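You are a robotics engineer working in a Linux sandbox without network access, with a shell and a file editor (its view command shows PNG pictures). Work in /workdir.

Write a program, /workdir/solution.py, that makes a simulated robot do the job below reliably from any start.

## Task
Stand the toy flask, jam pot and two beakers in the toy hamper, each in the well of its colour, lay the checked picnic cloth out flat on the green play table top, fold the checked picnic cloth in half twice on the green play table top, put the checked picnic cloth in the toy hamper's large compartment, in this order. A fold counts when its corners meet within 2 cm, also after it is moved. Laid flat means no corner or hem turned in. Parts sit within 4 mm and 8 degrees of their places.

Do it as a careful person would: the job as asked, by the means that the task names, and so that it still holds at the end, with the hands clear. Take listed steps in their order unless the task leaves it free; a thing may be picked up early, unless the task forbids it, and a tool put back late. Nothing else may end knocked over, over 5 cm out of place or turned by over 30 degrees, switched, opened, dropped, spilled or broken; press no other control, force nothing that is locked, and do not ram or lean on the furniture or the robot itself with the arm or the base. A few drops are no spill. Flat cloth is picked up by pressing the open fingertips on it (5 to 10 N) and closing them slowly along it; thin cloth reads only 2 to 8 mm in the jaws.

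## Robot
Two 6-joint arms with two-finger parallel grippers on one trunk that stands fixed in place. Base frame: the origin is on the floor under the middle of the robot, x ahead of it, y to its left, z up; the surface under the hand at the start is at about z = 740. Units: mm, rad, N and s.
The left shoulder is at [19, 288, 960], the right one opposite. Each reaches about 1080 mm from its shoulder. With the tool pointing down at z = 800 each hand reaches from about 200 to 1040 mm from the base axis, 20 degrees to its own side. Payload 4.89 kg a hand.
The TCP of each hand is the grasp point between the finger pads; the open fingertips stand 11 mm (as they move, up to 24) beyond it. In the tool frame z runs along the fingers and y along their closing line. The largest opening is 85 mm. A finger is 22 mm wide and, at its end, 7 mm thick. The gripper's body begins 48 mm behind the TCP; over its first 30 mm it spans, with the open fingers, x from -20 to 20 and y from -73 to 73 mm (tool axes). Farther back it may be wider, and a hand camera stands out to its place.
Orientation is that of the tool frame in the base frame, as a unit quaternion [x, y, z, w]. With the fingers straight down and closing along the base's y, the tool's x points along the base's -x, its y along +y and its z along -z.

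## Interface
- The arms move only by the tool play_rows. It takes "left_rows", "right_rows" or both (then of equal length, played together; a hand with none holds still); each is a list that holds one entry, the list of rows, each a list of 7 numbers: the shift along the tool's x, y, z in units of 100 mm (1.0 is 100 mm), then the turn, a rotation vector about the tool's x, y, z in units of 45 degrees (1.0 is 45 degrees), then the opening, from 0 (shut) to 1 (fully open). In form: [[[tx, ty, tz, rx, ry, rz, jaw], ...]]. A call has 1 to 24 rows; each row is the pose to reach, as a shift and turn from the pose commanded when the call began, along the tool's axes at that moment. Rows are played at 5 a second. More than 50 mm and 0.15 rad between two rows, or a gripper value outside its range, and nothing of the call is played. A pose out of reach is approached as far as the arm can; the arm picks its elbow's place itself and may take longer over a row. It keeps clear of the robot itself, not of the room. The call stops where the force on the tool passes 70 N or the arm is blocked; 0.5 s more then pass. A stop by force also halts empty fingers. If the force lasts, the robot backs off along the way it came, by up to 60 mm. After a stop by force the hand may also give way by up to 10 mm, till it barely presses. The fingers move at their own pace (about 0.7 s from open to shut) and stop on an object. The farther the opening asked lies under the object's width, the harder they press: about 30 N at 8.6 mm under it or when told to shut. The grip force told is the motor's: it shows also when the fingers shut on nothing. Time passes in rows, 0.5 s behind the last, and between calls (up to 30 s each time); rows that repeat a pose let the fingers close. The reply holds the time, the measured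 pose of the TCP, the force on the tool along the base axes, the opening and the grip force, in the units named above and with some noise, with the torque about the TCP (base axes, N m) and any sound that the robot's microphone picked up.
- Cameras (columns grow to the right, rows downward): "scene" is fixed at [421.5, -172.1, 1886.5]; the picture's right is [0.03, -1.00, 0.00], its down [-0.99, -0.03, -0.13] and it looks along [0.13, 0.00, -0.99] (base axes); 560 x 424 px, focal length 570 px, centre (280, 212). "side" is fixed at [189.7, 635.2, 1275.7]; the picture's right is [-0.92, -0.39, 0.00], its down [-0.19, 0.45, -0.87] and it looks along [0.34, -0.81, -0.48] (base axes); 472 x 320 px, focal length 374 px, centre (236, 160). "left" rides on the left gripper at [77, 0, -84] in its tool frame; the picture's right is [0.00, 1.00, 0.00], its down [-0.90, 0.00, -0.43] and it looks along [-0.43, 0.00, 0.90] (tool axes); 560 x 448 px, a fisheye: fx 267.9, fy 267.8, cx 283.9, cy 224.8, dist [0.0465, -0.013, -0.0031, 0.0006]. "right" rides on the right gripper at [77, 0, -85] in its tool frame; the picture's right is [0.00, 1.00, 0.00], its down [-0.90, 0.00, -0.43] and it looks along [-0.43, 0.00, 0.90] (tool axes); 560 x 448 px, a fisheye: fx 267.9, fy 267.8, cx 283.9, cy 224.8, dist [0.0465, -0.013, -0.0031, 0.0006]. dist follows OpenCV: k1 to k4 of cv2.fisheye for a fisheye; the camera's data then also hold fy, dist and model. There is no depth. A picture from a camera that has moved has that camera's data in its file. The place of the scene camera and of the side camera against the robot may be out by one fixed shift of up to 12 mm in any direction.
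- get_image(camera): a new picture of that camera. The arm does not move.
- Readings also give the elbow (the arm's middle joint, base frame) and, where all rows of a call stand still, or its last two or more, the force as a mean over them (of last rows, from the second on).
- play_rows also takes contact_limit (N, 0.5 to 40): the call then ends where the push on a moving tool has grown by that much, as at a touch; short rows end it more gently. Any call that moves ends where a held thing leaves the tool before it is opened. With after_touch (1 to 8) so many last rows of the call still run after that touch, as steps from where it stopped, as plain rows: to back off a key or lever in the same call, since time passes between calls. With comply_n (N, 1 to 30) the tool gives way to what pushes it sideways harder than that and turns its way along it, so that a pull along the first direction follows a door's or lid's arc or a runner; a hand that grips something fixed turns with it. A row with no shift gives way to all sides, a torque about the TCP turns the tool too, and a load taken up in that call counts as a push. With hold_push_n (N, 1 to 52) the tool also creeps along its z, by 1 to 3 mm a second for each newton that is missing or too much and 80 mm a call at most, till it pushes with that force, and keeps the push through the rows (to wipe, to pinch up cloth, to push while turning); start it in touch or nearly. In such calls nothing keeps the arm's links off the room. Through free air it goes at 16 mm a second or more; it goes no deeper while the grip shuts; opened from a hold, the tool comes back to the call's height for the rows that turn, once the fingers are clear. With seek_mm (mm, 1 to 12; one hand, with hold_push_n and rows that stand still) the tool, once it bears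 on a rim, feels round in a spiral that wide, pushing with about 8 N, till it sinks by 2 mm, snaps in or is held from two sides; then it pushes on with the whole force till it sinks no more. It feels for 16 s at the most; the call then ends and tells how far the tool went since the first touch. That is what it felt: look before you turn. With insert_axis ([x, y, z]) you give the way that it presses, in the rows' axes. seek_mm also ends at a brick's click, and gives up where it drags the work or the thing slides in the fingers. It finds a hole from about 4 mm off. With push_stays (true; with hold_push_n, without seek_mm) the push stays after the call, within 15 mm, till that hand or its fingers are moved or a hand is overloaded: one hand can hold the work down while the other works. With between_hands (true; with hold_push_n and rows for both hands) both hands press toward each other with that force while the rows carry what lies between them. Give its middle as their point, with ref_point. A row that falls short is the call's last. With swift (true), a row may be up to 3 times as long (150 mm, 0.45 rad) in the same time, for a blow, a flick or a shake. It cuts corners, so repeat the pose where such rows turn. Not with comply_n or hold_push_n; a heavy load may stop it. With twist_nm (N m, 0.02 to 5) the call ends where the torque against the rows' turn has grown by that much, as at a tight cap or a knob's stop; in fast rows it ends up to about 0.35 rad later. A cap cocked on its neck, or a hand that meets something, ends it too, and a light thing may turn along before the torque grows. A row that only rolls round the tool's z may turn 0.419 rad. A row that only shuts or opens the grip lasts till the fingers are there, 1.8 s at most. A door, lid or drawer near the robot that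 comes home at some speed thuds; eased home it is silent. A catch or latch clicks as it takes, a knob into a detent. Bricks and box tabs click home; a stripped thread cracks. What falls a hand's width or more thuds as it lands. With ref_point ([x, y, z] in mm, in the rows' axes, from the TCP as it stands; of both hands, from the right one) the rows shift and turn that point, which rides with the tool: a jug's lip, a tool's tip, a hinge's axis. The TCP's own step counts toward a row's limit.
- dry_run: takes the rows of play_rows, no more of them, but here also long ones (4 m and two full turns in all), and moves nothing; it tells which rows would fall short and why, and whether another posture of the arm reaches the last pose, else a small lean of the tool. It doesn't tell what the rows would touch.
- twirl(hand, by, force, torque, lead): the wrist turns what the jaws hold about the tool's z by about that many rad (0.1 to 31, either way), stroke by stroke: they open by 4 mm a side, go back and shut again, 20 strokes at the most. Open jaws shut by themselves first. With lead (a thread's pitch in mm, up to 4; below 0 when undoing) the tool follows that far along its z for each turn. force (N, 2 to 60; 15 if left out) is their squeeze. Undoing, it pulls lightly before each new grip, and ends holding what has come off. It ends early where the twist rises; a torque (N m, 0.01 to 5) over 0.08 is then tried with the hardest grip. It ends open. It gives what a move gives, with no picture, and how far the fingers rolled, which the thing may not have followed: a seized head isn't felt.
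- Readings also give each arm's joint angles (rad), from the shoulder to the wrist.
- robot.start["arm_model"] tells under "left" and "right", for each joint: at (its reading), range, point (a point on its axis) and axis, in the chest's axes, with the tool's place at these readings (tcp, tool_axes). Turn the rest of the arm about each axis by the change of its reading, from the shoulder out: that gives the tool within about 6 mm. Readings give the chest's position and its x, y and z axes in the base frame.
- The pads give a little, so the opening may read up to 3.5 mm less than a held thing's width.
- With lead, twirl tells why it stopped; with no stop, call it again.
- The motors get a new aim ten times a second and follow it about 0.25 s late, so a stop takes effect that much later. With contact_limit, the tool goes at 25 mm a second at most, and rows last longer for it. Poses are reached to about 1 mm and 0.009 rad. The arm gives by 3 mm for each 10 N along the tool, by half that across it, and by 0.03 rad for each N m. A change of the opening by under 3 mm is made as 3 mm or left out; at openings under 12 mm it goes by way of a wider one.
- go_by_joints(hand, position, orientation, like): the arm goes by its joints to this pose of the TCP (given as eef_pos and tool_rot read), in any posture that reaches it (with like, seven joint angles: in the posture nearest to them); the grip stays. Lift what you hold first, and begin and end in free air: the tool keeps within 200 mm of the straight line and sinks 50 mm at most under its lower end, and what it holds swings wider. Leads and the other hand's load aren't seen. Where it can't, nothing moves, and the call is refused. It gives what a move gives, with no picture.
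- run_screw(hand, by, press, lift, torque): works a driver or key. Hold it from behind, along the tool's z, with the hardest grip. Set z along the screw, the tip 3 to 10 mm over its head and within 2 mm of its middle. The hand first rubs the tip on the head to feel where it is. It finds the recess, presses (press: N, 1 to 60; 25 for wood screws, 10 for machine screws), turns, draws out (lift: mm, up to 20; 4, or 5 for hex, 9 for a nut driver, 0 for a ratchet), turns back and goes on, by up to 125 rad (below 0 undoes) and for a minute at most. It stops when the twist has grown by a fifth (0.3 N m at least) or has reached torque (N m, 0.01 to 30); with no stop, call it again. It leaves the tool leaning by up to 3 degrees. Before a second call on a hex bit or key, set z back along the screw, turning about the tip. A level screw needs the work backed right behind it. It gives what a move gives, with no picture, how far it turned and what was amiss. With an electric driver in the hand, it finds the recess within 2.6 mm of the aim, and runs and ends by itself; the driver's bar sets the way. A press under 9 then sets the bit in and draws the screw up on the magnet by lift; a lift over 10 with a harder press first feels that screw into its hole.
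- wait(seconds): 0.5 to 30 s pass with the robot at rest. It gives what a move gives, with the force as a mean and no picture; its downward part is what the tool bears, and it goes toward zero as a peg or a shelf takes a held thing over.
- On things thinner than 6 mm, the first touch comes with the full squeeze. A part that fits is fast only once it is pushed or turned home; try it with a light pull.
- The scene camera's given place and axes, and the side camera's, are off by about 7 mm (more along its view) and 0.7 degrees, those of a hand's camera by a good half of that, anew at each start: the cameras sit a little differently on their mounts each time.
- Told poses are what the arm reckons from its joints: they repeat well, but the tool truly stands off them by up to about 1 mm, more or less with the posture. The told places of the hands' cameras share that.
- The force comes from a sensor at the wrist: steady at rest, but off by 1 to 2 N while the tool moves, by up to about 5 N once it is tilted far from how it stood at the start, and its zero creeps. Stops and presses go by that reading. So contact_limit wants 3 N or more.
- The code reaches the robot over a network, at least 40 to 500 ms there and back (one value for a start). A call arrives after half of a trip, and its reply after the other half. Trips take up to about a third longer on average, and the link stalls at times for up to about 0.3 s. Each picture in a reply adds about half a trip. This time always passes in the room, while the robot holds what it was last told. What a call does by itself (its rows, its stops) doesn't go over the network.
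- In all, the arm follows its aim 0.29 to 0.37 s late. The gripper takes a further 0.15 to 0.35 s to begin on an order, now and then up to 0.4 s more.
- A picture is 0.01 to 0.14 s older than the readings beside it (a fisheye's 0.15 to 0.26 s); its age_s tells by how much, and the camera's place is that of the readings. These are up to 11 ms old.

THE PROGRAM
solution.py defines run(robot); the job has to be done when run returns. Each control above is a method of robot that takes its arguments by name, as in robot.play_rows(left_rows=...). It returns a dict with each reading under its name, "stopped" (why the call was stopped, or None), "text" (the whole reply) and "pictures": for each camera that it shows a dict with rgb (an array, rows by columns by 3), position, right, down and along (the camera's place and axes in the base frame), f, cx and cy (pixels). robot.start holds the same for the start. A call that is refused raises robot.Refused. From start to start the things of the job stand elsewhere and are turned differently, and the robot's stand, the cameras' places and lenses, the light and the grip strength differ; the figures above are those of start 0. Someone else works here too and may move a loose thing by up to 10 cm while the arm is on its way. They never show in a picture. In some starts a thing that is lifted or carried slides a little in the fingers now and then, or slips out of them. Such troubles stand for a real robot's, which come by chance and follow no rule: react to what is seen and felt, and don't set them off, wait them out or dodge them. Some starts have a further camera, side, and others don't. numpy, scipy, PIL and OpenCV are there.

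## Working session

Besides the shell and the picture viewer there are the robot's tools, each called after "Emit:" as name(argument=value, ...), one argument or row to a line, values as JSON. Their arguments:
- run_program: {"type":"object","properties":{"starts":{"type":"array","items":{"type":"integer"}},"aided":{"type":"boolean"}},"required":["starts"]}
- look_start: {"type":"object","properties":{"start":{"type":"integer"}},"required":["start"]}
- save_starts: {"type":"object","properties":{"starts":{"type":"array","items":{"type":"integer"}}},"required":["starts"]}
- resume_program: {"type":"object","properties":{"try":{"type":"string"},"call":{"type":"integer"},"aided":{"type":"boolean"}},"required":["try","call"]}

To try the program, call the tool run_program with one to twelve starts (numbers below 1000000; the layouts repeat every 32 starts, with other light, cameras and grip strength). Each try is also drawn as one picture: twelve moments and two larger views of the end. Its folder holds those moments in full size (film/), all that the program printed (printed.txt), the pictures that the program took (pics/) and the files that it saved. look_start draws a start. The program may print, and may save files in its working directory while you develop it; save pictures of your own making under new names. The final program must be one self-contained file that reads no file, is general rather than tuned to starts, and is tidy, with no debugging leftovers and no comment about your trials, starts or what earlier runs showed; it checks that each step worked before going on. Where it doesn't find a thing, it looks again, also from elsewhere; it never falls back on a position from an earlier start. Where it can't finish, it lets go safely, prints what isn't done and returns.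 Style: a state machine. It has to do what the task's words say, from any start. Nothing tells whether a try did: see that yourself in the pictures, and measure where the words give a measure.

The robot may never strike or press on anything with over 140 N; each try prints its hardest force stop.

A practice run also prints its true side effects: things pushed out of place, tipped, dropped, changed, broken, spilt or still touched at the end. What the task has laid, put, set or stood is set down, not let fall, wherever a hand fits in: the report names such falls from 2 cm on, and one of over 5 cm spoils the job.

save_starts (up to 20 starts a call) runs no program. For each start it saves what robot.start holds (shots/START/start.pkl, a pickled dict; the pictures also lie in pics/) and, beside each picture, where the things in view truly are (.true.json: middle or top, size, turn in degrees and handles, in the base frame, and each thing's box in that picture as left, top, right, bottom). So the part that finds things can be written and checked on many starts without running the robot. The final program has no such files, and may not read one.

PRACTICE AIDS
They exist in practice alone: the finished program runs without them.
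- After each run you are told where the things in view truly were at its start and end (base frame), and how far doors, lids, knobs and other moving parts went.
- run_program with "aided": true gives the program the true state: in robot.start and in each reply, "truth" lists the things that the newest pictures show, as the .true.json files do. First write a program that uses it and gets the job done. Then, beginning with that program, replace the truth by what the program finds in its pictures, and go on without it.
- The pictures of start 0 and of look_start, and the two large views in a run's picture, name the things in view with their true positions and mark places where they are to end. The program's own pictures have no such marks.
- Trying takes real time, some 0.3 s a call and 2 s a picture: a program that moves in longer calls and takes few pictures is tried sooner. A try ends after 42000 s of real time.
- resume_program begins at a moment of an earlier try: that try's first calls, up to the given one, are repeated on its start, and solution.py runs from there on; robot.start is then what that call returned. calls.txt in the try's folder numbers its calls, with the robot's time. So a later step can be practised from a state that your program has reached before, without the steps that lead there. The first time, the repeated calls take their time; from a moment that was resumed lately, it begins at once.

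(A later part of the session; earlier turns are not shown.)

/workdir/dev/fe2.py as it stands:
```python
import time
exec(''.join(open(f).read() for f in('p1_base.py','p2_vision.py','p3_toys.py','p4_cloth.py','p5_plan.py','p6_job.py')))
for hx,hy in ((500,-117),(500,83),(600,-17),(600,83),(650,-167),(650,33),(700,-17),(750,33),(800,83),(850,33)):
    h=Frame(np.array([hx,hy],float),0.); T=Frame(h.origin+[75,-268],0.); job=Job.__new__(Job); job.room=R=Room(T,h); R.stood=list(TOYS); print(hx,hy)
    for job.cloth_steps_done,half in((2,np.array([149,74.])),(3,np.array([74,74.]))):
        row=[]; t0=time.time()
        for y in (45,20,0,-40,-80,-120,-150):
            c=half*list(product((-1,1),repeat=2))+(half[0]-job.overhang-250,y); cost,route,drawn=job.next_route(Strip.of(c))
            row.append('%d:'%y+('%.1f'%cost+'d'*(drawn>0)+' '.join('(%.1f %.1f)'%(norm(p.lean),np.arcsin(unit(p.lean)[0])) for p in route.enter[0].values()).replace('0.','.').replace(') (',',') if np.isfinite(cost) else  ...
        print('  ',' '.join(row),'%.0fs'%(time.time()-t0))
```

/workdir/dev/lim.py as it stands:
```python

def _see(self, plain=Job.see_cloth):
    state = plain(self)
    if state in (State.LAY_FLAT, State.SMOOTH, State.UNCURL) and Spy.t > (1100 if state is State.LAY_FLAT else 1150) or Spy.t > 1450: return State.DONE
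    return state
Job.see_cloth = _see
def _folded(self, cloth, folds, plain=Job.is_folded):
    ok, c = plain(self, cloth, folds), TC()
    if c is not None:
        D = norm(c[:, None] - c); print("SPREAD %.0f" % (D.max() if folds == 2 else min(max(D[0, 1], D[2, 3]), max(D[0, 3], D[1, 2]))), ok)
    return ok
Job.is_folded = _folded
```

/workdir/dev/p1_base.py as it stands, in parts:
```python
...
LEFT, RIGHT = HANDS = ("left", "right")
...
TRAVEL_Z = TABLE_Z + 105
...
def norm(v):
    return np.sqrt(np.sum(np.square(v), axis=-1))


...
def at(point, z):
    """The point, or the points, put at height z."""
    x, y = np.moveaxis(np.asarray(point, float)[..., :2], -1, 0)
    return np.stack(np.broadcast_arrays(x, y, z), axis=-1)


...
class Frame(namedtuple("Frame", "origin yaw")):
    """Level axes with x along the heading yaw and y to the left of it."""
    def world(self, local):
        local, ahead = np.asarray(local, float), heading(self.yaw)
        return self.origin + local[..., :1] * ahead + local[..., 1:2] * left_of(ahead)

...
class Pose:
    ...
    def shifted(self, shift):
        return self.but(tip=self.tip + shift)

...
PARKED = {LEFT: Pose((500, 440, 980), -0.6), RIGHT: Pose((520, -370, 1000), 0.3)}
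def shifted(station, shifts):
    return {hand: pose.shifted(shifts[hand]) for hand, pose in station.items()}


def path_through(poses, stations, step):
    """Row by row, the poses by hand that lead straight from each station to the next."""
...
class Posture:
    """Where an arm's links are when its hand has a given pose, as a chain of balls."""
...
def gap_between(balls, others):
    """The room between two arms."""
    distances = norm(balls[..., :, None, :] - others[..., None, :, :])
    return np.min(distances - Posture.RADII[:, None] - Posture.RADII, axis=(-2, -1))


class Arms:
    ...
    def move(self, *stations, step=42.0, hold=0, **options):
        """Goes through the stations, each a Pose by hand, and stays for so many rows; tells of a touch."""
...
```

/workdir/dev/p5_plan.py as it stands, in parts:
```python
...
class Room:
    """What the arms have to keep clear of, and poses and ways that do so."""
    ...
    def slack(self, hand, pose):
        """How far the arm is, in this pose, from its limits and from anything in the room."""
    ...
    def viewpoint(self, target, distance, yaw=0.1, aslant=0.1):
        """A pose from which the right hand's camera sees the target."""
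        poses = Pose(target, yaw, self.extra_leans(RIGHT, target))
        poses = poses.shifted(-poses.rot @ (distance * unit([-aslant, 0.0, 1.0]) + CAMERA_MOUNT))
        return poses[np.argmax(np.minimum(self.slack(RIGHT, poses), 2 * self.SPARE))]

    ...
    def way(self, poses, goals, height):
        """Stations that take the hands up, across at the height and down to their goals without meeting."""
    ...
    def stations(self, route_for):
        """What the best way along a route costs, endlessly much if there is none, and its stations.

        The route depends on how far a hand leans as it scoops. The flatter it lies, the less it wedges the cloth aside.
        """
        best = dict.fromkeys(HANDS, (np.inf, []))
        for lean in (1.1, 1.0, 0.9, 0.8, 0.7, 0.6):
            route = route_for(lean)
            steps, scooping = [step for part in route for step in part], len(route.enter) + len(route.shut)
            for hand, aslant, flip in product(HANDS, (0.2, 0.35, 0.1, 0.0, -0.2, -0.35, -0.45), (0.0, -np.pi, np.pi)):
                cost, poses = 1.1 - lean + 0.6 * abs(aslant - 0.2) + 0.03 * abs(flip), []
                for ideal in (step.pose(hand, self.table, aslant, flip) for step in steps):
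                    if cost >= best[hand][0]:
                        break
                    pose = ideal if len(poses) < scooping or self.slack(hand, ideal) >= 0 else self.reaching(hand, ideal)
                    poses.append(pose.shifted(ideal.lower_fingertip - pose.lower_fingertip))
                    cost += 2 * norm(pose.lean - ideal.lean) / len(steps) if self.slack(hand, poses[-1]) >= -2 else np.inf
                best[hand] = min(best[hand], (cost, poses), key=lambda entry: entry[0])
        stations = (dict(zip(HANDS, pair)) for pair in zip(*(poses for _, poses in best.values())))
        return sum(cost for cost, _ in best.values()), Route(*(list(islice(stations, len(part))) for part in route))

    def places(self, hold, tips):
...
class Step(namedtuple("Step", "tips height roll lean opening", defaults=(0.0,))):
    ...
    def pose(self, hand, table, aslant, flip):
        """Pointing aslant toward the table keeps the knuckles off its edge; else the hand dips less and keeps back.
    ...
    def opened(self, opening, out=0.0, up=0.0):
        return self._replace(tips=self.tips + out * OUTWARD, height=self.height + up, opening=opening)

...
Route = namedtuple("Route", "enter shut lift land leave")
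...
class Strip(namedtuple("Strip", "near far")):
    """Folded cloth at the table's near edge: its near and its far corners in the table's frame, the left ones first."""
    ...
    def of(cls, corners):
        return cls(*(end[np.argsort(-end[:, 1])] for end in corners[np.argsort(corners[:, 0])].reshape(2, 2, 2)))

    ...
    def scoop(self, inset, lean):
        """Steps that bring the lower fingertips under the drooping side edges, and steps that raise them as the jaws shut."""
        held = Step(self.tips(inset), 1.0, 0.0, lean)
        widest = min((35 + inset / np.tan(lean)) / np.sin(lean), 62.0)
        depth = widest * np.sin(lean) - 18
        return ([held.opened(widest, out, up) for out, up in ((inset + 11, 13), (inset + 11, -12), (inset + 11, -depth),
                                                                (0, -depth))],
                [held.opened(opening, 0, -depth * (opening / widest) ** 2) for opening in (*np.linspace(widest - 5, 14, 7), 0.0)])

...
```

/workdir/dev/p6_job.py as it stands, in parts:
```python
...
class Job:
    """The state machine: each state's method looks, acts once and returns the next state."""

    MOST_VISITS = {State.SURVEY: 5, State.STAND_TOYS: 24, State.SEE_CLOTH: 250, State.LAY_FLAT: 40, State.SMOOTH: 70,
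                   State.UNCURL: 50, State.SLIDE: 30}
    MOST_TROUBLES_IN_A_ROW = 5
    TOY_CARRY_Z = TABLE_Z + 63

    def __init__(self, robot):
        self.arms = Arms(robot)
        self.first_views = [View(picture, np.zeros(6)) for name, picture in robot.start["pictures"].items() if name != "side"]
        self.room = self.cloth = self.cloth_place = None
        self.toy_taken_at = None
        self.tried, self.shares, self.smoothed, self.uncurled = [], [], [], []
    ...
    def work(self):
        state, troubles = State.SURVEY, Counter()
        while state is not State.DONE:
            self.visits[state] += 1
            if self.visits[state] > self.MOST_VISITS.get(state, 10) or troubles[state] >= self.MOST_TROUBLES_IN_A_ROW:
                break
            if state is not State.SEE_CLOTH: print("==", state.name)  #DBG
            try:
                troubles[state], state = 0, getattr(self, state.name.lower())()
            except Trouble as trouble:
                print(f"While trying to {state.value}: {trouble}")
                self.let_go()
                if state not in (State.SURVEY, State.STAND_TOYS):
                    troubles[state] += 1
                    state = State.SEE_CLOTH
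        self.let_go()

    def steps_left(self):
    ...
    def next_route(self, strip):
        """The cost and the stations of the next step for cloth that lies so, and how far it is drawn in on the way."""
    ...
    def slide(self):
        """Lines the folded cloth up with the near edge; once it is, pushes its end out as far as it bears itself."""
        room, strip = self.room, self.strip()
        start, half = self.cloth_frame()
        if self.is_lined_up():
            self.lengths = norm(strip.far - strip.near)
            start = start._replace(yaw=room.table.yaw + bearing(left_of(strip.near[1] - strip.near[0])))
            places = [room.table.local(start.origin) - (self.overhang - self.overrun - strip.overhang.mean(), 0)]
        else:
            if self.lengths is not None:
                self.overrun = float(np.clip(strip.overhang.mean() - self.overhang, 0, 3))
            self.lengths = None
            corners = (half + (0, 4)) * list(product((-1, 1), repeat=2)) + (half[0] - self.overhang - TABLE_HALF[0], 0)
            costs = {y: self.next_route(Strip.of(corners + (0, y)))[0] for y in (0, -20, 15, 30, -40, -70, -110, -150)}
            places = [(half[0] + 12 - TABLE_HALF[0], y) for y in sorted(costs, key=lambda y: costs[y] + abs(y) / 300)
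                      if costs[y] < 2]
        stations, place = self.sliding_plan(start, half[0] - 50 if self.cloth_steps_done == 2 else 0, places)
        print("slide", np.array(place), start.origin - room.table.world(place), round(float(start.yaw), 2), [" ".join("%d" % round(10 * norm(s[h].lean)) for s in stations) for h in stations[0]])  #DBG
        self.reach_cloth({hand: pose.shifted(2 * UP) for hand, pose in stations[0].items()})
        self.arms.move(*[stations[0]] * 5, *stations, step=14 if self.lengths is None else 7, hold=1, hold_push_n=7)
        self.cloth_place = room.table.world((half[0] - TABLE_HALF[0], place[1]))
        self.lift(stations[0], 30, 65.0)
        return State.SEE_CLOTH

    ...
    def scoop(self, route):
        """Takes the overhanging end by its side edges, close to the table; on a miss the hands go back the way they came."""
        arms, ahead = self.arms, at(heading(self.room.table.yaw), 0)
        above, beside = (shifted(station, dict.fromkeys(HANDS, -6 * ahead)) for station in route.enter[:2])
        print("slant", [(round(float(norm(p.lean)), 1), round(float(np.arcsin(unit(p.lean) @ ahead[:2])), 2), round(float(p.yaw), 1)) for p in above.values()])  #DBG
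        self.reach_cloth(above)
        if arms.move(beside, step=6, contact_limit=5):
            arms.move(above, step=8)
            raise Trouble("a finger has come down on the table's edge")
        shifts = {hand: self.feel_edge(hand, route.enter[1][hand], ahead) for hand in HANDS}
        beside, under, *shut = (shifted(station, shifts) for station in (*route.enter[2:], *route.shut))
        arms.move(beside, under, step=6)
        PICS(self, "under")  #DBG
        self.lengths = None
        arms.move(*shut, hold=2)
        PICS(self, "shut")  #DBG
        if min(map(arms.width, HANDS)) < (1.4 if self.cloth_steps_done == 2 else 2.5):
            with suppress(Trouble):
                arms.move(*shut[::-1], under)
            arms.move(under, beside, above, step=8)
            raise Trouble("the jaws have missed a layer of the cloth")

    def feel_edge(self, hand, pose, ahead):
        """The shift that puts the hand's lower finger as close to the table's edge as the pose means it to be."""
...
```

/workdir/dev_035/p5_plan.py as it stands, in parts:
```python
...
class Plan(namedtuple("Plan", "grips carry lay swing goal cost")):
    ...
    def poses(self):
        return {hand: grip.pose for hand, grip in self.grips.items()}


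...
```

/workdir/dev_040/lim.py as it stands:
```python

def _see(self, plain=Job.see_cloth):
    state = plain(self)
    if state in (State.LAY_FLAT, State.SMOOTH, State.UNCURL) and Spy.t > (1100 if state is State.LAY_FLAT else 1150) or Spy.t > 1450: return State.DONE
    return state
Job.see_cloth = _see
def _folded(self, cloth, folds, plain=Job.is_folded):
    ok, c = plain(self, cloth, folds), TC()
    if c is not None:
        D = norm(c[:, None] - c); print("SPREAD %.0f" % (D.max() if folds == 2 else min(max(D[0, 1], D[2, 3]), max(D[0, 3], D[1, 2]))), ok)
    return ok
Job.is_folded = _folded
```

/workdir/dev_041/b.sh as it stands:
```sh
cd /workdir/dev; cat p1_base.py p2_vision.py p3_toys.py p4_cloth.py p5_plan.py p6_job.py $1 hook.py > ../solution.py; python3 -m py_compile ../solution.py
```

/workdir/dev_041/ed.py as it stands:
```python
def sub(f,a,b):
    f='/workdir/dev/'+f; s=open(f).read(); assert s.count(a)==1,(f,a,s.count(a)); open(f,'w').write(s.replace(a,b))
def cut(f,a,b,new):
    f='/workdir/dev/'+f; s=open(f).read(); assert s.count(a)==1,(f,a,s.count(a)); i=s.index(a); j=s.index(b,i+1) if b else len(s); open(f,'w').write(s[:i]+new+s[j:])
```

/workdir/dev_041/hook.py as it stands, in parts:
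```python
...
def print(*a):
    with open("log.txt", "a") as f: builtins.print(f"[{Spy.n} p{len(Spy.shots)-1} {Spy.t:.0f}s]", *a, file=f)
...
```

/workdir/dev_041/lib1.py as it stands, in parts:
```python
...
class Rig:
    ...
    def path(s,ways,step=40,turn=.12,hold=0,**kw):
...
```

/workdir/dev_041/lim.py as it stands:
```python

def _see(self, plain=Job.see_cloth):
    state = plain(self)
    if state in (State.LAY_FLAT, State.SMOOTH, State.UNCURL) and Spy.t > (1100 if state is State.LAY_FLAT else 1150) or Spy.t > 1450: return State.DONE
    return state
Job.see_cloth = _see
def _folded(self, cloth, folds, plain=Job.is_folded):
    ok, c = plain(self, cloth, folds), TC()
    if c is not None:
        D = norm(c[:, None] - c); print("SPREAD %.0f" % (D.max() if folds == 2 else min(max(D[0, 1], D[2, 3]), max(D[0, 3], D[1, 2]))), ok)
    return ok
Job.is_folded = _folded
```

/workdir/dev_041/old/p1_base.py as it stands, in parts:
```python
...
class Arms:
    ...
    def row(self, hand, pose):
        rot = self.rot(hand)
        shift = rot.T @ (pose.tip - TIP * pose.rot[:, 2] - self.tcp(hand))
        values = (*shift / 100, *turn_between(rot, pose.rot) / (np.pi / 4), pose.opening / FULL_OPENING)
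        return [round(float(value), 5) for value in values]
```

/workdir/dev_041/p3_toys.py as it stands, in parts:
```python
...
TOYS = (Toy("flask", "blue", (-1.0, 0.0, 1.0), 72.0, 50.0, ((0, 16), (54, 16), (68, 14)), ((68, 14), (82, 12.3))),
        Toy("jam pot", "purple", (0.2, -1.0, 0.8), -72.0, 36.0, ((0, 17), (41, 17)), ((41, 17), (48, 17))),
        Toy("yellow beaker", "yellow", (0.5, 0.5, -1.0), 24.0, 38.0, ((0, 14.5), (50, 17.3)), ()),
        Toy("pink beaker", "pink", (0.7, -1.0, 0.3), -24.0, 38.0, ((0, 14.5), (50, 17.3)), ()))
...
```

```bash
cd /workdir/dev; cat > ed9.py <<'E'
from ed import *
sub('p5_plan.py','''                    cost += 2 * norm(pose.lean - ideal.lean) / len(steps) if self.slack(hand, poses[-1]) >= -2 else np.inf
''','''                    is_free = self.slack(hand, poses[-1]) >= (2 if len(poses) == 1 else -2)
                    cost += 2 * norm(pose.lean - ideal.lean) / len(steps) if is_free else np.inf
''')
sub('p5_plan.py','''        return ([held.opened(widest, out, up) for out, up in ((inset + 11, 13), (inset + 11, -12), (inset + 11, -depth),
                                                                (0, -depth))],
''','''        beside, back = held.opened(widest, inset + 11), held._replace(tips=held.tips - (6, 0)).opened(widest, inset + 11)
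        return ([back._replace(height=14), back._replace(height=-11), beside._replace(height=-11),
                 beside._replace(height=1 - depth), held.opened(widest, 0, -depth)],
''')
sub('p6_job.py','''        above, beside = (shifted(station, dict.fromkeys(HANDS, -6 * ahead)) for station in route.enter[:2])
''','''        above, back, close, *low = route.enter
''')
sub('p6_job.py','if arms.move(beside, step=6, contact_limit=5):','if arms.move(back, step=6, contact_limit=5):')
sub('p6_job.py','self.feel_edge(hand, route.enter[1][hand], ahead)','self.feel_edge(hand, close[hand], ahead)')
sub('p6_job.py','(*route.enter[2:], *route.shut))','(*low, *route.shut))')
sub('p6_job.py','arms.move(under, beside, above, step=8)','arms.move(under, beside, back, above, step=8)')
sub('p6_job.py','MOST_TROUBLES_IN_A_ROW = 5','MOST_TROUBLES_IN_A_ROW, TROUBLES_BEFORE_REFOLDING = 9, 3')
sub('p6_job.py','''                    troubles[state] += 1
''','''                    troubles[state] += 1
                    if troubles[state] % self.TROUBLES_BEFORE_REFOLDING == 0:
                        self.folds_begun = 0
''')
E
python3 ed9.py; sh b.sh lim.py; (timeout 500 python3 sim.py 24 12 > /tmp/s1.txt 2>&1 &  timeout 500 python3 sim.py 2 14 > /tmp/s2.txt 2>&1; wait); tail -n 22 /tmp/s1.txt | cut -c1-400; tail -n 22 /tmp/s2.txt | cut -c1-400; python3 fe2.py | cut -c1-110 | head -6
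```

```text
24 [ 500 -117] kite as flat half quarter kite as flat half quarter kite as flat half quarter 1307s cpu109 [-5.  7.] costs 0.9@150 2.2@0 4.8@-90 2.2@0 0.8@75 2.5@0 4.8@-90 2.2@0 0.8@74 2.3@0 4.8@-90 2.2@0 ['-5. 38.] [ 318.  -349.4  740.8   -2.9    0.1   -0.6   62. ] [ 327.4 -475.6  748.4   -0.2    0.2    1.1   47.8]', '[196 p48 479s] While trying to put the cloth in the hamper: there is no free way
12 [700 -17] kite as flat half quarter packed 502s cpu42 [-6. 17.] costs 0.7@119 2.7@0 5.2@-90 0.5@0 ['-6. 51.] [ 630.4 -307.   745.     0.4    0.    -0.     3. ] [ 710.9 -492.5  745.     0.4   -0.     0.     3. ]', '-6. 51.] [ 630.4 -307.   749.     0.4    0.    -0.     3. ] [ 710.9 -492.5  749.     0.4   -0.     0.     3. ]']
2 [500  83] kite as flat half quarter packed 498s cpu44 [ 1. 18.] costs 0.5@135 1.5@0 3.8@-90 0.3@0 []
14 [ 650 -167] kite as flat half quarter packed 519s cpu56 [-8. 14.] costs 1.2@119 4.0@0 9.0@-180 2.7@0 ['-5. 91.] [ 460.4 -346.4  746.4   -3.1    0.    -0.8   62. ] [ 477.7 -475.4  748.4   -0.2    0.2    1.1   47.8]', '-8. 94.] [ 685.4 -359.3  738.    -0.    -0.2   -0.6    0. ] [ 698.9 -464.6  751.    -2.9   -0.2    0.8    3. ]']
500 -117
   45:0.7(.7 .2,1.1 .2) 20:0.7(.6 .2,1.1 .2) 0:0.7(.6 .2,1.1 .2) -40:0.7(.6 .2,1.1 .3) -80:0.9(.7 .2,.9 .3) -1
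   45:0.5(.6 .2,1.1 .2) 20:0.5(.6 .2,1.1 .2) 0:0.5(.6 .2,1.1 .2) -40:0.6(.6 .2,1.1 .3) -80:0.7(.7 .2,.9 .3) -1
500 83
   45:1.4(.7 .1,.8 -.5) 20:1.3(.8 .1,.8 -.5) 0:1.2(.9 .1,.8 -.5) -40:1.4(.7 .2,.8 -.5) -80:2.0d(.7 .2,.8 -.5) 
   45:1.1(.8 .1,.8 -.5) 20:1.1(.8 .1,.8 -.5) 0:1.0(.8 .2,.8 -.5) -40:1.1(.7 .2,.8 -.5) -80:1.2(.7 .2,.8 -.5) -
```

```bash
cd /workdir/dev; cat > fe3.py <<'E'
import time,sys
exec(''.join(open(f).read() for f in('p1_base.py','p2_vision.py','p3_toys.py','p4_cloth.py','p5_plan.py','p6_job.py')))
np.set_printoptions(precision=0,suppress=True,linewidth=200)
for hx,hy in ((500,-117),(500,83),(600,-17),(600,83),(650,-167),(650,33),(700,-17),(750,33),(800,83),(850,33)):
  h=Frame(np.array([hx,hy],float),0.); T=Frame(h.origin+[75,-268],0.); job=Job.__new__(Job); job.room=R=Room(T,h); R.stood=list(TOYS); row=[]
  for job.cloth_steps_done,half in((2,np.array([149,74.])),(3,np.array([74,74.]))):
    for y in (15,0,-20):
      c=half*list(product((-1,1),repeat=2))+(half[0]-job.overhang-250,y); cost,route,drawn=job.next_route(Strip.of(c))
      if np.isinf(cost): row.append('inf'); continue
      g=route.enter[0]; start={LEFT:PARKED[LEFT],RIGHT:R.viewpoint(at(T.world((-200,y)),740),360)}
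      sts=[s for part in route for s in part]; path=path_through(g,sts,25.)
      row.append('%s gap%d/%d sl%d/%d'%('ok' if R.way(start,g,TRAVEL_Z) else 'NO',gap_between(*(Posture(k,g[k]).balls for k in HANDS)),gap_between(*(Posture(k,path[k]).balls for k in HANDS)).min(),*(R.slack(k,path[k]).min() for k in HANDS)))
  print(hx,hy,' | '.join(row),flush=True)
E
python3 fe3.py
```

```text
500 -117 ok gap45/29 sl7/6 | ok gap39/29 sl5/6 | ok gap30/21 sl4/6 | ok gap32/4 sl0/4 | NO gap22/-3 sl0/4 | NO gap10/-13 sl0/4
500 83 ok gap70/30 sl0/0 | ok gap76/35 sl-1/0 | ok gap78/38 sl0/0 | ok gap70/24 sl2/0 | ok gap71/27 sl0/0 | ok gap67/25 sl0/0
600 -17 ok gap99/47 sl0/6 | ok gap97/45 sl-1/6 | ok gap97/45 sl-1/0 | ok gap94/32 sl0/4 | ok gap94/32 sl0/4 | ok gap95/34 sl1/4
600 83 ok gap80/28 sl-5/-1 | ok gap78/26 sl-2/-1 | ok gap99/47 sl0/0 | ok gap79/17 sl0/2 | ok gap79/17 sl-1/2 | ok gap94/32 sl0/0
650 -167 ok gap84/33 sl-1/6 | ok gap99/47 sl0/6 | ok gap99/47 sl-3/6 | ok gap95/34 sl1/4 | ok gap95/34 sl1/4 | ok gap84/22 sl-1/4
650 33 ok gap99/47 sl-1/6 | ok gap97/45 sl-2/3 | ok gap107/55 sl0/2 | ok gap103/34 sl-1/4 | ok gap94/32 sl0/4 | ok gap103/34 sl-1/3
700 -17 ok gap90/38 sl-1/6 | ok gap97/45 sl-1/1 | ok gap107/55 sl0/3 | ok gap94/32 sl0/4 | ok gap94/32 sl0/4 | ok gap94/32 sl0/4
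750 33 ok gap81/30 sl0/5 | ok gap81/30 sl-1/2 | ok gap99/47 sl0/2 | ok gap94/32 sl0/3 | ok gap94/32 sl0/3 | ok gap94/32 sl0/0
800 83 ok gap70/19 sl0/-1 | ok gap89/37 sl-2/-1 | ok gap82/30 sl3/8 | ok gap79/17 sl0/4 | ok gap79/17 sl0/3 | ok gap79/17 sl0/4
850 33 inf | ok gap90/38 sl0/2 | ok gap89/37 sl1/4 | ok gap84/22 sl0/4 | ok gap84/22 sl0/4 | ok gap84/22 sl0/4
```

```bash
cd /workdir/dev; cat > ed9.py <<'E'
from ed import *
sub('p5_plan.py','''        stations = (dict(zip(HANDS, pair)) for pair in zip(*(poses for _, poses in best.values())))
        return sum(cost for cost, _ in best.values()), Route(*(list(islice(stations, len(part))) for part in route))
''','''        stations = [dict(zip(HANDS, pair)) for pair in zip(*(poses for _, poses in best.values()))]
        if not stations or not self.way(PARKED, stations[0], TRAVEL_Z):
            return np.inf, None
        gap = gap_between(*(Posture(hand, path).balls for hand, path in path_through(stations[0], stations, 25.0).items())).min()
        remaining = iter(stations)
        return (sum(cost for cost, _ in best.values()) + (max(20 - gap, 0) / 15) ** 2,
                Route(*(list(islice(remaining, len(part))) for part in route)))
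''')
sub('p6_job.py','(0, -20, 15, 30, -40, -70, -110, -150)','(0, -20, 15, 30, 45, -40, -70, -110)')
E
python3 ed9.py; python3 fe2.py | cut -c1-110 | head -6;  sh b.sh lim.py; (timeout 500 python3 sim.py 24 4 > /tmp/s1.txt 2>&1 &  timeout 500 python3 sim.py 5 9 > /tmp/s2.txt 2>&1; wait); tail -n 22 /tmp/s1.txt | cut -c1-300; tail -n 22 /tmp/s2.txt | cut -c1-300; 
```

```text
500 -117
   45:0.7(.7 .2,1.1 .2) 20:0.7(.6 .2,1.1 .2) 0:0.7(.6 .2,1.1 .2) -40:- -80:- -120:- -150:- 11s
   45:0.5(.6 .2,1.1 .2) 20:1.1(.6 .2,1.1 .2) 0:- -40:- -80:- -120:- -150:- 2s
500 83
   45:1.4(.7 .1,.8 -.5) 20:1.3(.8 .1,.8 -.5) 0:1.2(.9 .1,.8 -.5) -40:1.4(.7 .2,.8 -.5) -80:2.0d(.7 .2,.8 -.5) 
   45:1.1(.8 .1,.8 -.5) 20:1.1(.8 .1,.8 -.5) 0:1.0(.8 .2,.8 -.5) -40:1.1(.7 .2,.8 -.5) -80:1.2(.7 .2,.8 -.5) -
24 [ 500 -117] kite as flat half quarter packed 538s cpu44 [-5. 12.] costs 0.9@150 2.2@0 4.8@-90 2.2@0 ['-5. 38.] [ 318.  -349.4  740.8   -2.9    0.1   -0.6   62. ] [ 327.4 -475.6  748.4   -0.2    0.2    1.1   47.8]', '-5. 65.] [ 318.2 -282.8  740.8    0.2    0.1   -0.6   62. ] [ 327.9 -409.2  749.5
4 [800  83] kite as flat half quarter packed 510s cpu46 [-1. 13.] costs 0.7@105 2.6@90 3.6@0 0.4@0 []
5 [750 -17] kite as flat half quarter packed 514s cpu49 [-5. 18.] costs 0.9@119 3.0@89 4.9@-90 0.9@0 ['5. 104.] [ 566.3 -219.7  749.8    0.2    0.2   -1.    56.9] [ 577.8 -355.2  749.5   -0.2    0.2    1.1   50.7]']
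9 [700  83] kite as flat half quarter packed 498s cpu57 [-2. 19.] costs 0.7@119 1.8@0 4.1@-90 0.3@0 []
```

```bash
cd /workdir; rm -rf dev_043; mkdir dev_043; cp dev/p[1-6]_*.py dev/hook.py dev/lim.py dev_043/
```

```text
(no output)
```

Emit:
run_program(
  starts=[130,120,174,175,96,99,132,101,137,140,94,97],
  aided=true,
)

```text
start 130: the program ran to its end; ended at 1155 s after 445 calls; force stops 3, the hardest at 158 N; side effects: none; picture: runs/043_start130/film.png
truly, at the start (base frame, mm): toy flask middle [683.0, -126.0, 781.0], turned 132.0 degrees; toy beaker middle [592.0, -89.0, 765.0], turned 163.0 degrees; toy beaker middle [381.0, -66.0, 765.0], turned 7.0 degrees; toy jam pot middle [479.0, -95.0, 764.0], turned 16.0 degrees; checked picnic cloth middle [496.0, -244.0, 761.0], its own corners [[431.0, -256.0, 741.0], [406.0, -186.0, 741.0], [459.0, -204.0, 774.0], [534.0, -340.0, 741.0]], 20% lying open; green play table top top [575.0, -185.0, 740.0], turned 90.0 degrees; toy hamper's large compartment top [531.0, 83.0, 744.0], turned 90.0 degrees; toy hamper middle [500.0, 83.0, 755.0], turned -90.0 degrees
truly, at the end (base frame, mm): toy flask middle [403.0, 155.0, 785.0], turned 132.0 degrees; toy beaker middle [403.0, 107.0, 769.0], turned 165.0 degrees; toy beaker middle [404.0, 60.0, 769.0], turned 3.0 degrees; toy jam pot middle [403.0, 11.0, 768.0], turned 11.0 degrees; checked picnic cloth middle [595.0, -311.0, 743.0], its own corners [[536.0, -126.0, 752.0], [397.0, -371.0, 741.0], [639.0, -372.0, 741.0], [794.0, -255.0, 741.0]], 85% lying open; green play table top top [575.0, -185.0, 740.0], turned 90.0 degrees; toy hamper's large compartment top [532.0, 83.0, 744.0], turned 90.0 degrees; small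 yellow t-shirt middle [426.0, 570.0, 762.0], its own corners (two of the hem, then the upper outer ends) [[376.0, 547.0, 743.0], [431.0, 576.0, 742.0], [459.0, 508.0, 741.0], [383.0, 685.0, 741.0]], the middle of its top edge [472.0, 605.0, 742.0], 22% lying open; toy hamper middle [500.0, 83.0, 755.0], turned -90.0 degrees

start 120: the program ran to its end; ended at 1161 s after 397 calls; force stops 0; side effects: none; picture: runs/043_start120/film.png
truly, at the start (base frame, mm): toy flask middle [355.0, -280.0, 781.0], turned -99.0 degrees; toy beaker middle [560.0, -306.0, 765.0], turned -76.0 degrees; toy beaker middle [471.0, -333.0, 765.0], turned -63.0 degrees; toy jam pot middle [665.0, -337.0, 764.0], turned 173.0 degrees; checked picnic cloth middle [465.0, -483.0, 762.0], its own corners [[388.0, -485.0, 741.0], [413.0, -385.0, 741.0], [447.0, -454.0, 755.0], [470.0, -566.0, 741.0]], 21% lying open; green play table top top [575.0, -385.0, 740.0], turned 90.0 degrees; toy hamper's large compartment top [532.0, -117.0, 744.0], turned 90.0 degrees; toy hamper middle [500.0, -117.0, 755.0], turned -90.0 degrees
truly, at the end (base frame, mm): toy flask middle [403.0, -46.0, 785.0], turned -103.0 degrees; toy beaker middle [404.0, -94.0, 769.0], turned -79.0 degrees; toy beaker middle [403.0, -142.0, 769.0], turned -65.0 degrees; toy jam pot middle [403.0, -191.0, 768.0], turned 175.0 degrees; checked picnic cloth middle [575.0, -448.0, 750.0], its own corners [[546.0, -344.0, 742.0], [486.0, -570.0, 761.0], [658.0, -428.0, 741.0], [688.0, -411.0, 750.0]], 46% lying open; green play table top top [575.0, -385.0, 740.0], turned 90.0 degrees; toy hamper's large compartment top [532.0, -117.0, 744.0], turned 90.0 degrees; small yellow t-shirt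 middle [427.0, 370.0, 762.0], its own corners (two of the hem, then the upper outer ends) [[376.0, 347.0, 743.0], [431.0, 376.0, 742.0], [459.0, 308.0, 741.0], [383.0, 485.0, 741.0]], the middle of its top edge [472.0, 405.0, 742.0], 22% lying open; toy hamper middle [500.0, -118.0, 755.0], turned -90.0 degrees; folded teal t-shirt middle [400.0, 775.0, 771.0], turned -89.0 degrees; folded purple t-shirt middle [410.0, 780.0, 750.0], turned -91.0 degrees

start 174: the program ran to its end; ended at 1120 s after 427 calls; force stops 0; side effects: none; picture: runs/043_start174/film.png
truly, at the start (base frame, mm): toy flask middle [778.0, -351.0, 781.0], turned -124.0 degrees; toy beaker middle [708.0, -382.0, 765.0], turned 151.0 degrees; toy beaker middle [571.0, -341.0, 765.0], turned -112.0 degrees; toy jam pot middle [662.0, -319.0, 764.0], turned -85.0 degrees; checked picnic cloth middle [654.0, -569.0, 761.0], its own corners [[583.0, -607.0, 741.0], [551.0, -518.0, 741.0], [624.0, -523.0, 744.0], [755.0, -648.0, 743.0]], 27% lying open; green play table top top [725.0, -435.0, 740.0], turned 90.0 degrees; toy hamper's large compartment top [682.0, -167.0, 744.0], turned 90.0 degrees; toy hamper middle [650.0, -167.0, 755.0], turned -90.0 degrees
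truly, at the end (base frame, mm): toy flask middle [553.0, -94.0, 785.0], turned -119.0 degrees; toy beaker middle [553.0, -142.0, 769.0], turned 145.0 degrees; toy beaker middle [553.0, -190.0, 769.0], turned -111.0 degrees; toy jam pot middle [554.0, -238.0, 768.0], turned -84.0 degrees; checked picnic cloth middle [668.0, -417.0, 741.0], its own corners [[523.0, -297.0, 741.0], [812.0, -298.0, 741.0], [814.0, -563.0, 743.0], [518.0, -560.0, 743.0]], 93% lying open; green play table top top [725.0, -435.0, 740.0], turned 90.0 degrees; toy hamper's large compartment top [682.0, -165.0, 744.0], turned 90.0 degrees; small yellow t-shirt middle [577.0, 320.0, 762.0], its own corners (two of the hem, then the upper outer ends) [[526.0, 297.0, 743.0], [581.0, 326.0, 742.0], [609.0, 258.0, 741.0], [533.0, 435.0, 741.0]], the middle of its top edge [622.0, 355.0, 742.0], 22% lying open; toy hamper middle [650.0, -165.0, 755.0], turned -90.0 degrees; folded teal t-shirt middle [550.0, 726.0, 771.0], turned -89.0 degrees; folded purple t-shirt middle [560.0, 730.0, 750.0], turned -91.0 degrees

start 175: the program ran to its end; ended at 1163 s after 397 calls; force stops 0; side effects: none; picture: runs/043_start175/film.png
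truly, at the start (base frame, mm): toy flask middle [779.0, -178.0, 781.0], turned 133.0 degrees; toy beaker middle [973.0, -121.0, 765.0], turned 107.0 degrees; toy beaker middle [943.0, -181.0, 765.0], turned -150.0 degrees; toy jam pot middle [870.0, -194.0, 764.0], turned -39.0 degrees; checked picnic cloth middle [833.0, -321.0, 759.0], its own corners [[747.0, -332.0, 741.0], [777.0, -232.0, 741.0], [808.0, -249.0, 763.0], [948.0, -388.0, 743.0]], 30% lying open; green play table top top [925.0, -235.0, 740.0], turned 90.0 degrees; toy hamper's large compartment top [881.0, 33.0, 744.0], turned 90.0 degrees; toy hamper middle [850.0, 33.0, 755.0], turned -90.0 degrees
truly, at the end (base frame, mm): toy flask middle [753.0, 106.0, 785.0], turned 136.0 degrees; toy beaker middle [753.0, 57.0, 769.0], turned 155.0 degrees; toy beaker middle [753.0, 10.0, 769.0], turned -97.0 degrees; toy jam pot middle [753.0, -38.0, 768.0], turned -34.0 degrees; checked picnic cloth middle [817.0, -276.0, 743.0], its own corners [[984.0, -160.0, 743.0], [904.0, -416.0, 744.0], [686.0, -363.0, 741.0], [708.0, -109.0, 741.0]], 87% lying open; green play table top top [925.0, -235.0, 740.0], turned 90.0 degrees; toy hamper's large compartment top [882.0, 33.0, 744.0], turned 90.0 degrees; small yellow t-shirt middle [776.0, 520.0, 762.0], its own corners (two of the hem, then the upper outer ends) [[726.0, 497.0, 743.0], [781.0, 526.0, 742.0], [809.0, 458.0, 741.0], [733.0, 635.0, 741.0]], the middle of its top edge [822.0, 555.0, 742.0], 22% lying open

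start 96: the program ran to its end; ended at 1327 s after 459 calls; force stops 0; side effects: none; picture: runs/043_start96/film.png
truly, at the start (base frame, mm): toy flask middle [512.0, -102.0, 781.0], turned -81.0 degrees; toy beaker middle [659.0, -127.0, 765.0], turned -69.0 degrees; toy beaker middle [632.0, -62.0, 765.0], turned 62.0 degrees; toy jam pot middle [704.0, -64.0, 764.0], turned 19.0 degrees; checked picnic cloth middle [604.0, -351.0, 759.0], its own corners [[525.0, -363.0, 743.0], [530.0, -272.0, 741.0], [571.0, -286.0, 742.0], [663.0, -477.0, 743.0]], 23% lying open; green play table top top [675.0, -185.0, 740.0], turned 90.0 degrees; toy hamper's large compartment top [631.0, 83.0, 744.0], turned 90.0 degrees; toy hamper middle [600.0, 83.0, 755.0], turned -90.0 degrees
truly, at the end (base frame, mm): toy flask middle [504.0, 155.0, 785.0], turned -83.0 degrees; toy beaker middle [503.0, 107.0, 769.0], turned -73.0 degrees; toy beaker middle [503.0, 59.0, 769.0], turned 63.0 degrees; toy jam pot middle [503.0, 11.0, 768.0], turned -1.0 degrees; checked picnic cloth middle [559.0, -203.0, 742.0], its own corners [[415.0, -127.0, 744.0], [415.0, -136.0, 739.0], [710.0, -138.0, 741.0], [704.0, -136.0, 741.0]], 50% lying open; green play table top top [675.0, -185.0, 740.0], turned 90.0 degrees; toy hamper's large compartment top [632.0, 83.0, 744.0], turned 90.0 degrees; small yellow t-shirt middle [527.0, 570.0, 762.0], its own corners (two of the hem, then the upper outer ends) [[476.0, 547.0, 743.0], [531.0, 576.0, 742.0], [559.0, 508.0, 741.0], [483.0, 685.0, 741.0]], the middle of its top edge [572.0, 605.0, 742.0], 22% lying open; toy hamper middle [600.0, 83.0, 755.0], turned -90.0 degrees

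start 99: the program ran to its end; ended at 502 s after 226 calls; force stops 0; side effects: none; picture: runs/043_start99/film.png
truly, at the start (base frame, mm): toy flask middle [626.0, -174.0, 781.0], turned 164.0 degrees; toy beaker middle [710.0, -153.0, 765.0], turned -79.0 degrees; toy beaker middle [575.0, -113.0, 765.0], turned -176.0 degrees; toy jam pot middle [821.0, -181.0, 764.0], turned 168.0 degrees; checked picnic cloth middle [565.0, -357.0, 761.0], its own corners [[498.0, -358.0, 741.0], [512.0, -273.0, 741.0], [529.0, -314.0, 751.0], [642.0, -467.0, 759.0]], 22% lying open; green play table top top [725.0, -235.0, 740.0], turned 90.0 degrees; toy hamper's large compartment top [681.0, 33.0, 744.0], turned 90.0 degrees; toy hamper middle [650.0, 33.0, 755.0], turned -90.0 degrees
truly, at the end (base frame, mm): toy flask middle [551.0, 107.0, 785.0], turned 162.0 degrees; toy beaker middle [550.0, 59.0, 769.0], turned -81.0 degrees; toy beaker middle [550.0, 11.0, 769.0], turned -174.0 degrees; toy jam pot middle [549.0, -37.0, 768.0], turned 171.0 degrees; checked picnic cloth middle [674.0, 38.0, 747.0], its own corners [[743.0, -28.0, 745.0], [741.0, -33.0, 745.0], [742.0, -37.0, 749.0], [745.0, -32.0, 749.0]], 26% lying open; green play table top top [725.0, -235.0, 740.0], turned 90.0 degrees; toy hamper's large compartment top [679.0, 34.0, 744.0], turned 89.0 degrees; small yellow t-shirt middle [576.0, 520.0, 762.0], its own corners (two of the hem, then the upper outer ends) [[526.0, 497.0, 743.0], [581.0, 526.0, 742.0], [609.0, 458.0, 741.0], [533.0, 635.0, 741.0]], the middle of its top edge [622.0, 555.0, 742.0], 22% lying open

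start 132: the program ran to its end; ended at 635 s after 267 calls; force stops 0; side effects: none; picture: runs/043_start132/film.png
truly, at the start (base frame, mm): toy flask middle [645.0, -123.0, 781.0], turned 75.0 degrees; toy beaker middle [862.0, -76.0, 765.0], turned -175.0 degrees; toy beaker middle [986.0, -96.0, 765.0], turned 81.0 degrees; toy jam pot middle [737.0, -74.0, 764.0], turned 153.0 degrees; checked picnic cloth middle [786.0, -278.0, 763.0], its own corners [[710.0, -275.0, 741.0], [727.0, -185.0, 741.0], [747.0, -226.0, 749.0], [875.0, -387.0, 748.0]], 23% lying open; green play table top top [875.0, -185.0, 740.0], turned 90.0 degrees; toy hamper's large compartment top [831.0, 83.0, 744.0], turned 90.0 degrees; toy hamper middle [800.0, 83.0, 755.0], turned -90.0 degrees
truly, at the end (base frame, mm): toy flask middle [702.0, 155.0, 785.0], turned 69.0 degrees; toy beaker middle [702.0, 106.0, 769.0], turned -176.0 degrees; toy beaker middle [703.0, 58.0, 769.0], turned 119.0 degrees; toy jam pot middle [702.0, 11.0, 768.0], turned 158.0 degrees; checked picnic cloth middle [828.0, 77.0, 747.0], its own corners [[897.0, 8.0, 746.0], [889.0, 5.0, 750.0], [898.0, 7.0, 745.0], [898.0, 11.0, 746.0]], 26% lying open; green play table top top [875.0, -185.0, 740.0], turned 90.0 degrees; toy hamper's large compartment top [831.0, 83.0, 744.0], turned 90.0 degrees; small yellow t-shirt middle [727.0, 570.0, 762.0], its own corners (two of the hem, then the upper outer ends) [[676.0, 547.0, 743.0], [731.0, 576.0, 742.0], [759.0, 508.0, 741.0], [683.0, 685.0, 741.0]], the middle of its top edge [772.0, 605.0, 742.0], 22% lying open

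start 101: the program ran to its end; ended at 1147 s after 464 calls; force stops 0; side effects: none; picture: runs/043_start101/film.png
truly, at the start (base frame, mm): toy flask middle [610.0, -220.0, 781.0], turned 97.0 degrees; toy beaker middle [679.0, -183.0, 765.0], turned -143.0 degrees; toy beaker middle [774.0, -210.0, 765.0], turned -156.0 degrees; toy jam pot middle [841.0, -168.0, 764.0], turned -29.0 degrees; checked picnic cloth middle [818.0, -364.0, 762.0], its own corners [[751.0, -401.0, 741.0], [728.0, -313.0, 741.0], [784.0, -341.0, 744.0], [866.0, -443.0, 741.0]], 21% lying open; green play table top top [825.0, -285.0, 740.0], turned 90.0 degrees; toy hamper's large compartment top [782.0, -17.0, 744.0], turned 90.0 degrees; toy hamper middle [750.0, -17.0, 755.0], turned -90.0 degrees
truly, at the end (base frame, mm): toy flask middle [653.0, 56.0, 785.0], turned 98.0 degrees; toy beaker middle [653.0, 7.0, 769.0], turned -142.0 degrees; toy beaker middle [653.0, -40.0, 769.0], turned -150.0 degrees; toy jam pot middle [654.0, -89.0, 768.0], turned -25.0 degrees; checked picnic cloth middle [623.0, -289.0, 743.0], its own corners [[693.0, -362.0, 741.0], [686.0, -358.0, 742.0], [688.0, -355.0, 741.0], [691.0, -357.0, 743.0]], 26% lying open; green play table top top [825.0, -285.0, 740.0], turned 90.0 degrees; toy hamper's large compartment top [782.0, -17.0, 744.0], turned 90.0 degrees; small yellow t-shirt middle [677.0, 470.0, 762.0], its own corners (two of the hem, then the upper outer ends) [[626.0, 447.0, 743.0], [681.0, 476.0, 742.0], [709.0, 408.0, 741.0], [633.0, 585.0, 741.0]], the middle of its top edge [722.0, 505.0, 742.0], 22% lying open

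start 137: the program ran to its end; ended at 1133 s after 417 calls; force stops 0; side effects: none; picture: runs/043_start137/film.png
truly, at the start (base frame, mm): toy flask middle [670.0, -87.0, 781.0], turned -102.0 degrees; toy beaker middle [586.0, -127.0, 765.0], turned -43.0 degrees; toy beaker middle [732.0, -94.0, 765.0], turned -129.0 degrees; toy jam pot middle [867.0, -138.0, 764.0], turned 53.0 degrees; checked picnic cloth middle [725.0, -345.0, 762.0], its own corners [[642.0, -361.0, 741.0], [627.0, -273.0, 741.0], [698.0, -295.0, 741.0], [808.0, -405.0, 741.0]], 25% lying open; green play table top top [775.0, -185.0, 740.0], turned 90.0 degrees; toy hamper's large compartment top [731.0, 83.0, 744.0], turned 90.0 degrees; toy hamper middle [700.0, 83.0, 755.0], turned -90.0 degrees
truly, at the end (base frame, mm): toy flask middle [603.0, 154.0, 785.0], turned -144.0 degrees; toy beaker middle [603.0, 107.0, 769.0], turned -38.0 degrees; toy beaker middle [603.0, 59.0, 769.0], turned -126.0 degrees; toy jam pot middle [603.0, 11.0, 768.0], turned 60.0 degrees; checked picnic cloth middle [644.0, -245.0, 750.0], its own corners [[706.0, -307.0, 741.0], [566.0, -77.0, 741.0], [625.0, -272.0, 742.0], [678.0, -417.0, 741.0]], 48% lying open; green play table top top [775.0, -185.0, 740.0], turned 90.0 degrees; toy hamper's large compartment top [731.0, 83.0, 744.0], turned 90.0 degrees; small yellow t-shirt middle [626.0, 570.0, 762.0], its own corners (two of the hem, then the upper outer ends) [[576.0, 547.0, 743.0], [631.0, 576.0, 742.0], [659.0, 508.0, 741.0], [583.0, 685.0, 741.0]], the middle of its top edge [672.0, 605.0, 742.0], 22% lying open

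start 140: the program ran to its end; ended at 1280 s after 507 calls; force stops 0; side effects: none; picture: runs/043_start140/film.png
truly, at the start (base frame, mm): toy flask middle [558.0, -242.0, 781.0], turned 27.0 degrees; toy beaker middle [898.0, -214.0, 765.0], turned 152.0 degrees; toy beaker middle [836.0, -203.0, 765.0], turned -69.0 degrees; toy jam pot middle [698.0, -206.0, 764.0], turned -159.0 degrees; checked picnic cloth middle [706.0, -433.0, 760.0], its own corners [[630.0, -442.0, 741.0], [640.0, -353.0, 741.0], [670.0, -359.0, 742.0], [726.0, -537.0, 741.0]], 23% lying open; green play table top top [775.0, -285.0, 740.0], turned 90.0 degrees; toy hamper's large compartment top [732.0, -17.0, 744.0], turned 90.0 degrees; toy hamper middle [700.0, -17.0, 755.0], turned -90.0 degrees
truly, at the end (base frame, mm): toy flask middle [602.0, 54.0, 785.0], turned 27.0 degrees; toy beaker middle [602.0, 6.0, 769.0], turned 114.0 degrees; toy beaker middle [602.0, -42.0, 769.0], turned -64.0 degrees; toy jam pot middle [601.0, -89.0, 768.0], turned -156.0 degrees; checked picnic cloth middle [659.0, -307.0, 742.0], its own corners [[511.0, -372.0, 744.0], [803.0, -382.0, 741.0], [807.0, -374.0, 741.0], [516.0, -369.0, 744.0]], 50% lying open; green play table top top [775.0, -285.0, 740.0], turned 90.0 degrees; toy hamper's large compartment top [730.0, -17.0, 744.0], turned 90.0 degrees; small yellow t-shirt middle [627.0, 470.0, 762.0], its own corners (two of the hem, then the upper outer ends) [[576.0, 447.0, 743.0], [631.0, 476.0, 742.0], [659.0, 408.0, 741.0], [583.0, 585.0, 741.0]], the middle of its top edge [672.0, 505.0, 742.0], 22% lying open

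start 94: the program ran to its end; ended at 735 s after 317 calls; force stops 0; side effects: none; picture: runs/043_start94/film.png
truly, at the start (base frame, mm): toy flask middle [469.0, -226.0, 781.0], turned -65.0 degrees; toy beaker middle [624.0, -231.0, 765.0], turned 148.0 degrees; toy beaker middle [553.0, -190.0, 765.0], turned 81.0 degrees; toy jam pot middle [724.0, -240.0, 764.0], turned -108.0 degrees; checked picnic cloth middle [539.0, -430.0, 761.0], its own corners [[464.0, -455.0, 741.0], [431.0, -377.0, 741.0], [480.0, -404.0, 782.0], [643.0, -490.0, 742.0]], 22% lying open; green play table top top [675.0, -285.0, 740.0], turned 90.0 degrees; toy hamper's large compartment top [632.0, -17.0, 744.0], turned 90.0 degrees; toy hamper middle [600.0, -17.0, 755.0], turned -90.0 degrees
truly, at the end (base frame, mm): toy flask middle [503.0, 64.0, 785.0], turned -71.0 degrees; toy beaker middle [501.0, 17.0, 769.0], turned 148.0 degrees; toy beaker middle [499.0, -31.0, 769.0], turned 70.0 degrees; toy jam pot middle [498.0, -80.0, 768.0], turned -116.0 degrees; checked picnic cloth middle [623.0, -17.0, 747.0], its own corners [[686.0, -93.0, 746.0], [686.0, -92.0, 745.0], [688.0, -91.0, 751.0], [690.0, -91.0, 750.0]], 26% lying open; green play table top top [675.0, -285.0, 740.0], turned 90.0 degrees; toy hamper's large compartment top [629.0, -12.0, 744.0], turned 88.0 degrees; small yellow t-shirt middle [527.0, 470.0, 762.0], its own corners (two of the hem, then the upper outer ends) [[476.0, 447.0, 743.0], [531.0, 476.0, 742.0], [559.0, 408.0, 741.0], [483.0, 585.0, 741.0]], the middle of its top edge [572.0, 505.0, 742.0], 22% lying open

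start 97: the program ran to its end; ended at 1303 s after 524 calls; force stops 0; side effects: none; picture: runs/043_start97/film.png
truly, at the start (base frame, mm): toy flask middle [726.0, -188.0, 781.0], turned -13.0 degrees; toy beaker middle [792.0, -191.0, 765.0], turned -81.0 degrees; toy beaker middle [918.0, -211.0, 765.0], turned 153.0 degrees; toy jam pot middle [839.0, -129.0, 764.0], turned 139.0 degrees; checked picnic cloth middle [797.0, -394.0, 759.0], its own corners [[714.0, -389.0, 741.0], [720.0, -306.0, 741.0], [773.0, -361.0, 777.0], [864.0, -497.0, 741.0]], 26% lying open; green play table top top [825.0, -235.0, 740.0], turned 90.0 degrees; toy hamper's large compartment top [781.0, 33.0, 744.0], turned 90.0 degrees; toy hamper middle [750.0, 33.0, 755.0], turned -90.0 degrees
truly, at the end (base frame, mm): toy flask middle [653.0, 104.0, 785.0], turned -45.0 degrees; toy beaker middle [653.0, 57.0, 769.0], turned -69.0 degrees; toy beaker middle [653.0, 9.0, 769.0], turned 144.0 degrees; toy jam pot middle [653.0, -40.0, 768.0], turned 138.0 degrees; checked picnic cloth middle [779.0, 30.0, 747.0], its own corners [[848.0, -44.0, 745.0], [841.0, -41.0, 754.0], [849.0, -43.0, 749.0], [851.0, -36.0, 745.0]], 26% lying open; green play table top top [825.0, -235.0, 740.0], turned 90.0 degrees; toy hamper's large compartment top [781.0, 33.0, 744.0], turned 90.0 degrees; small yellow t-shirt middle [676.0, 520.0, 762.0], its own corners (two of the hem, then the upper outer ends) [[626.0, 497.0, 743.0], [681.0, 526.0, 742.0], [709.0, 458.0, 741.0], [633.0, 635.0, 741.0]], the middle of its top edge [722.0, 555.0, 742.0], 22% lying open
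```

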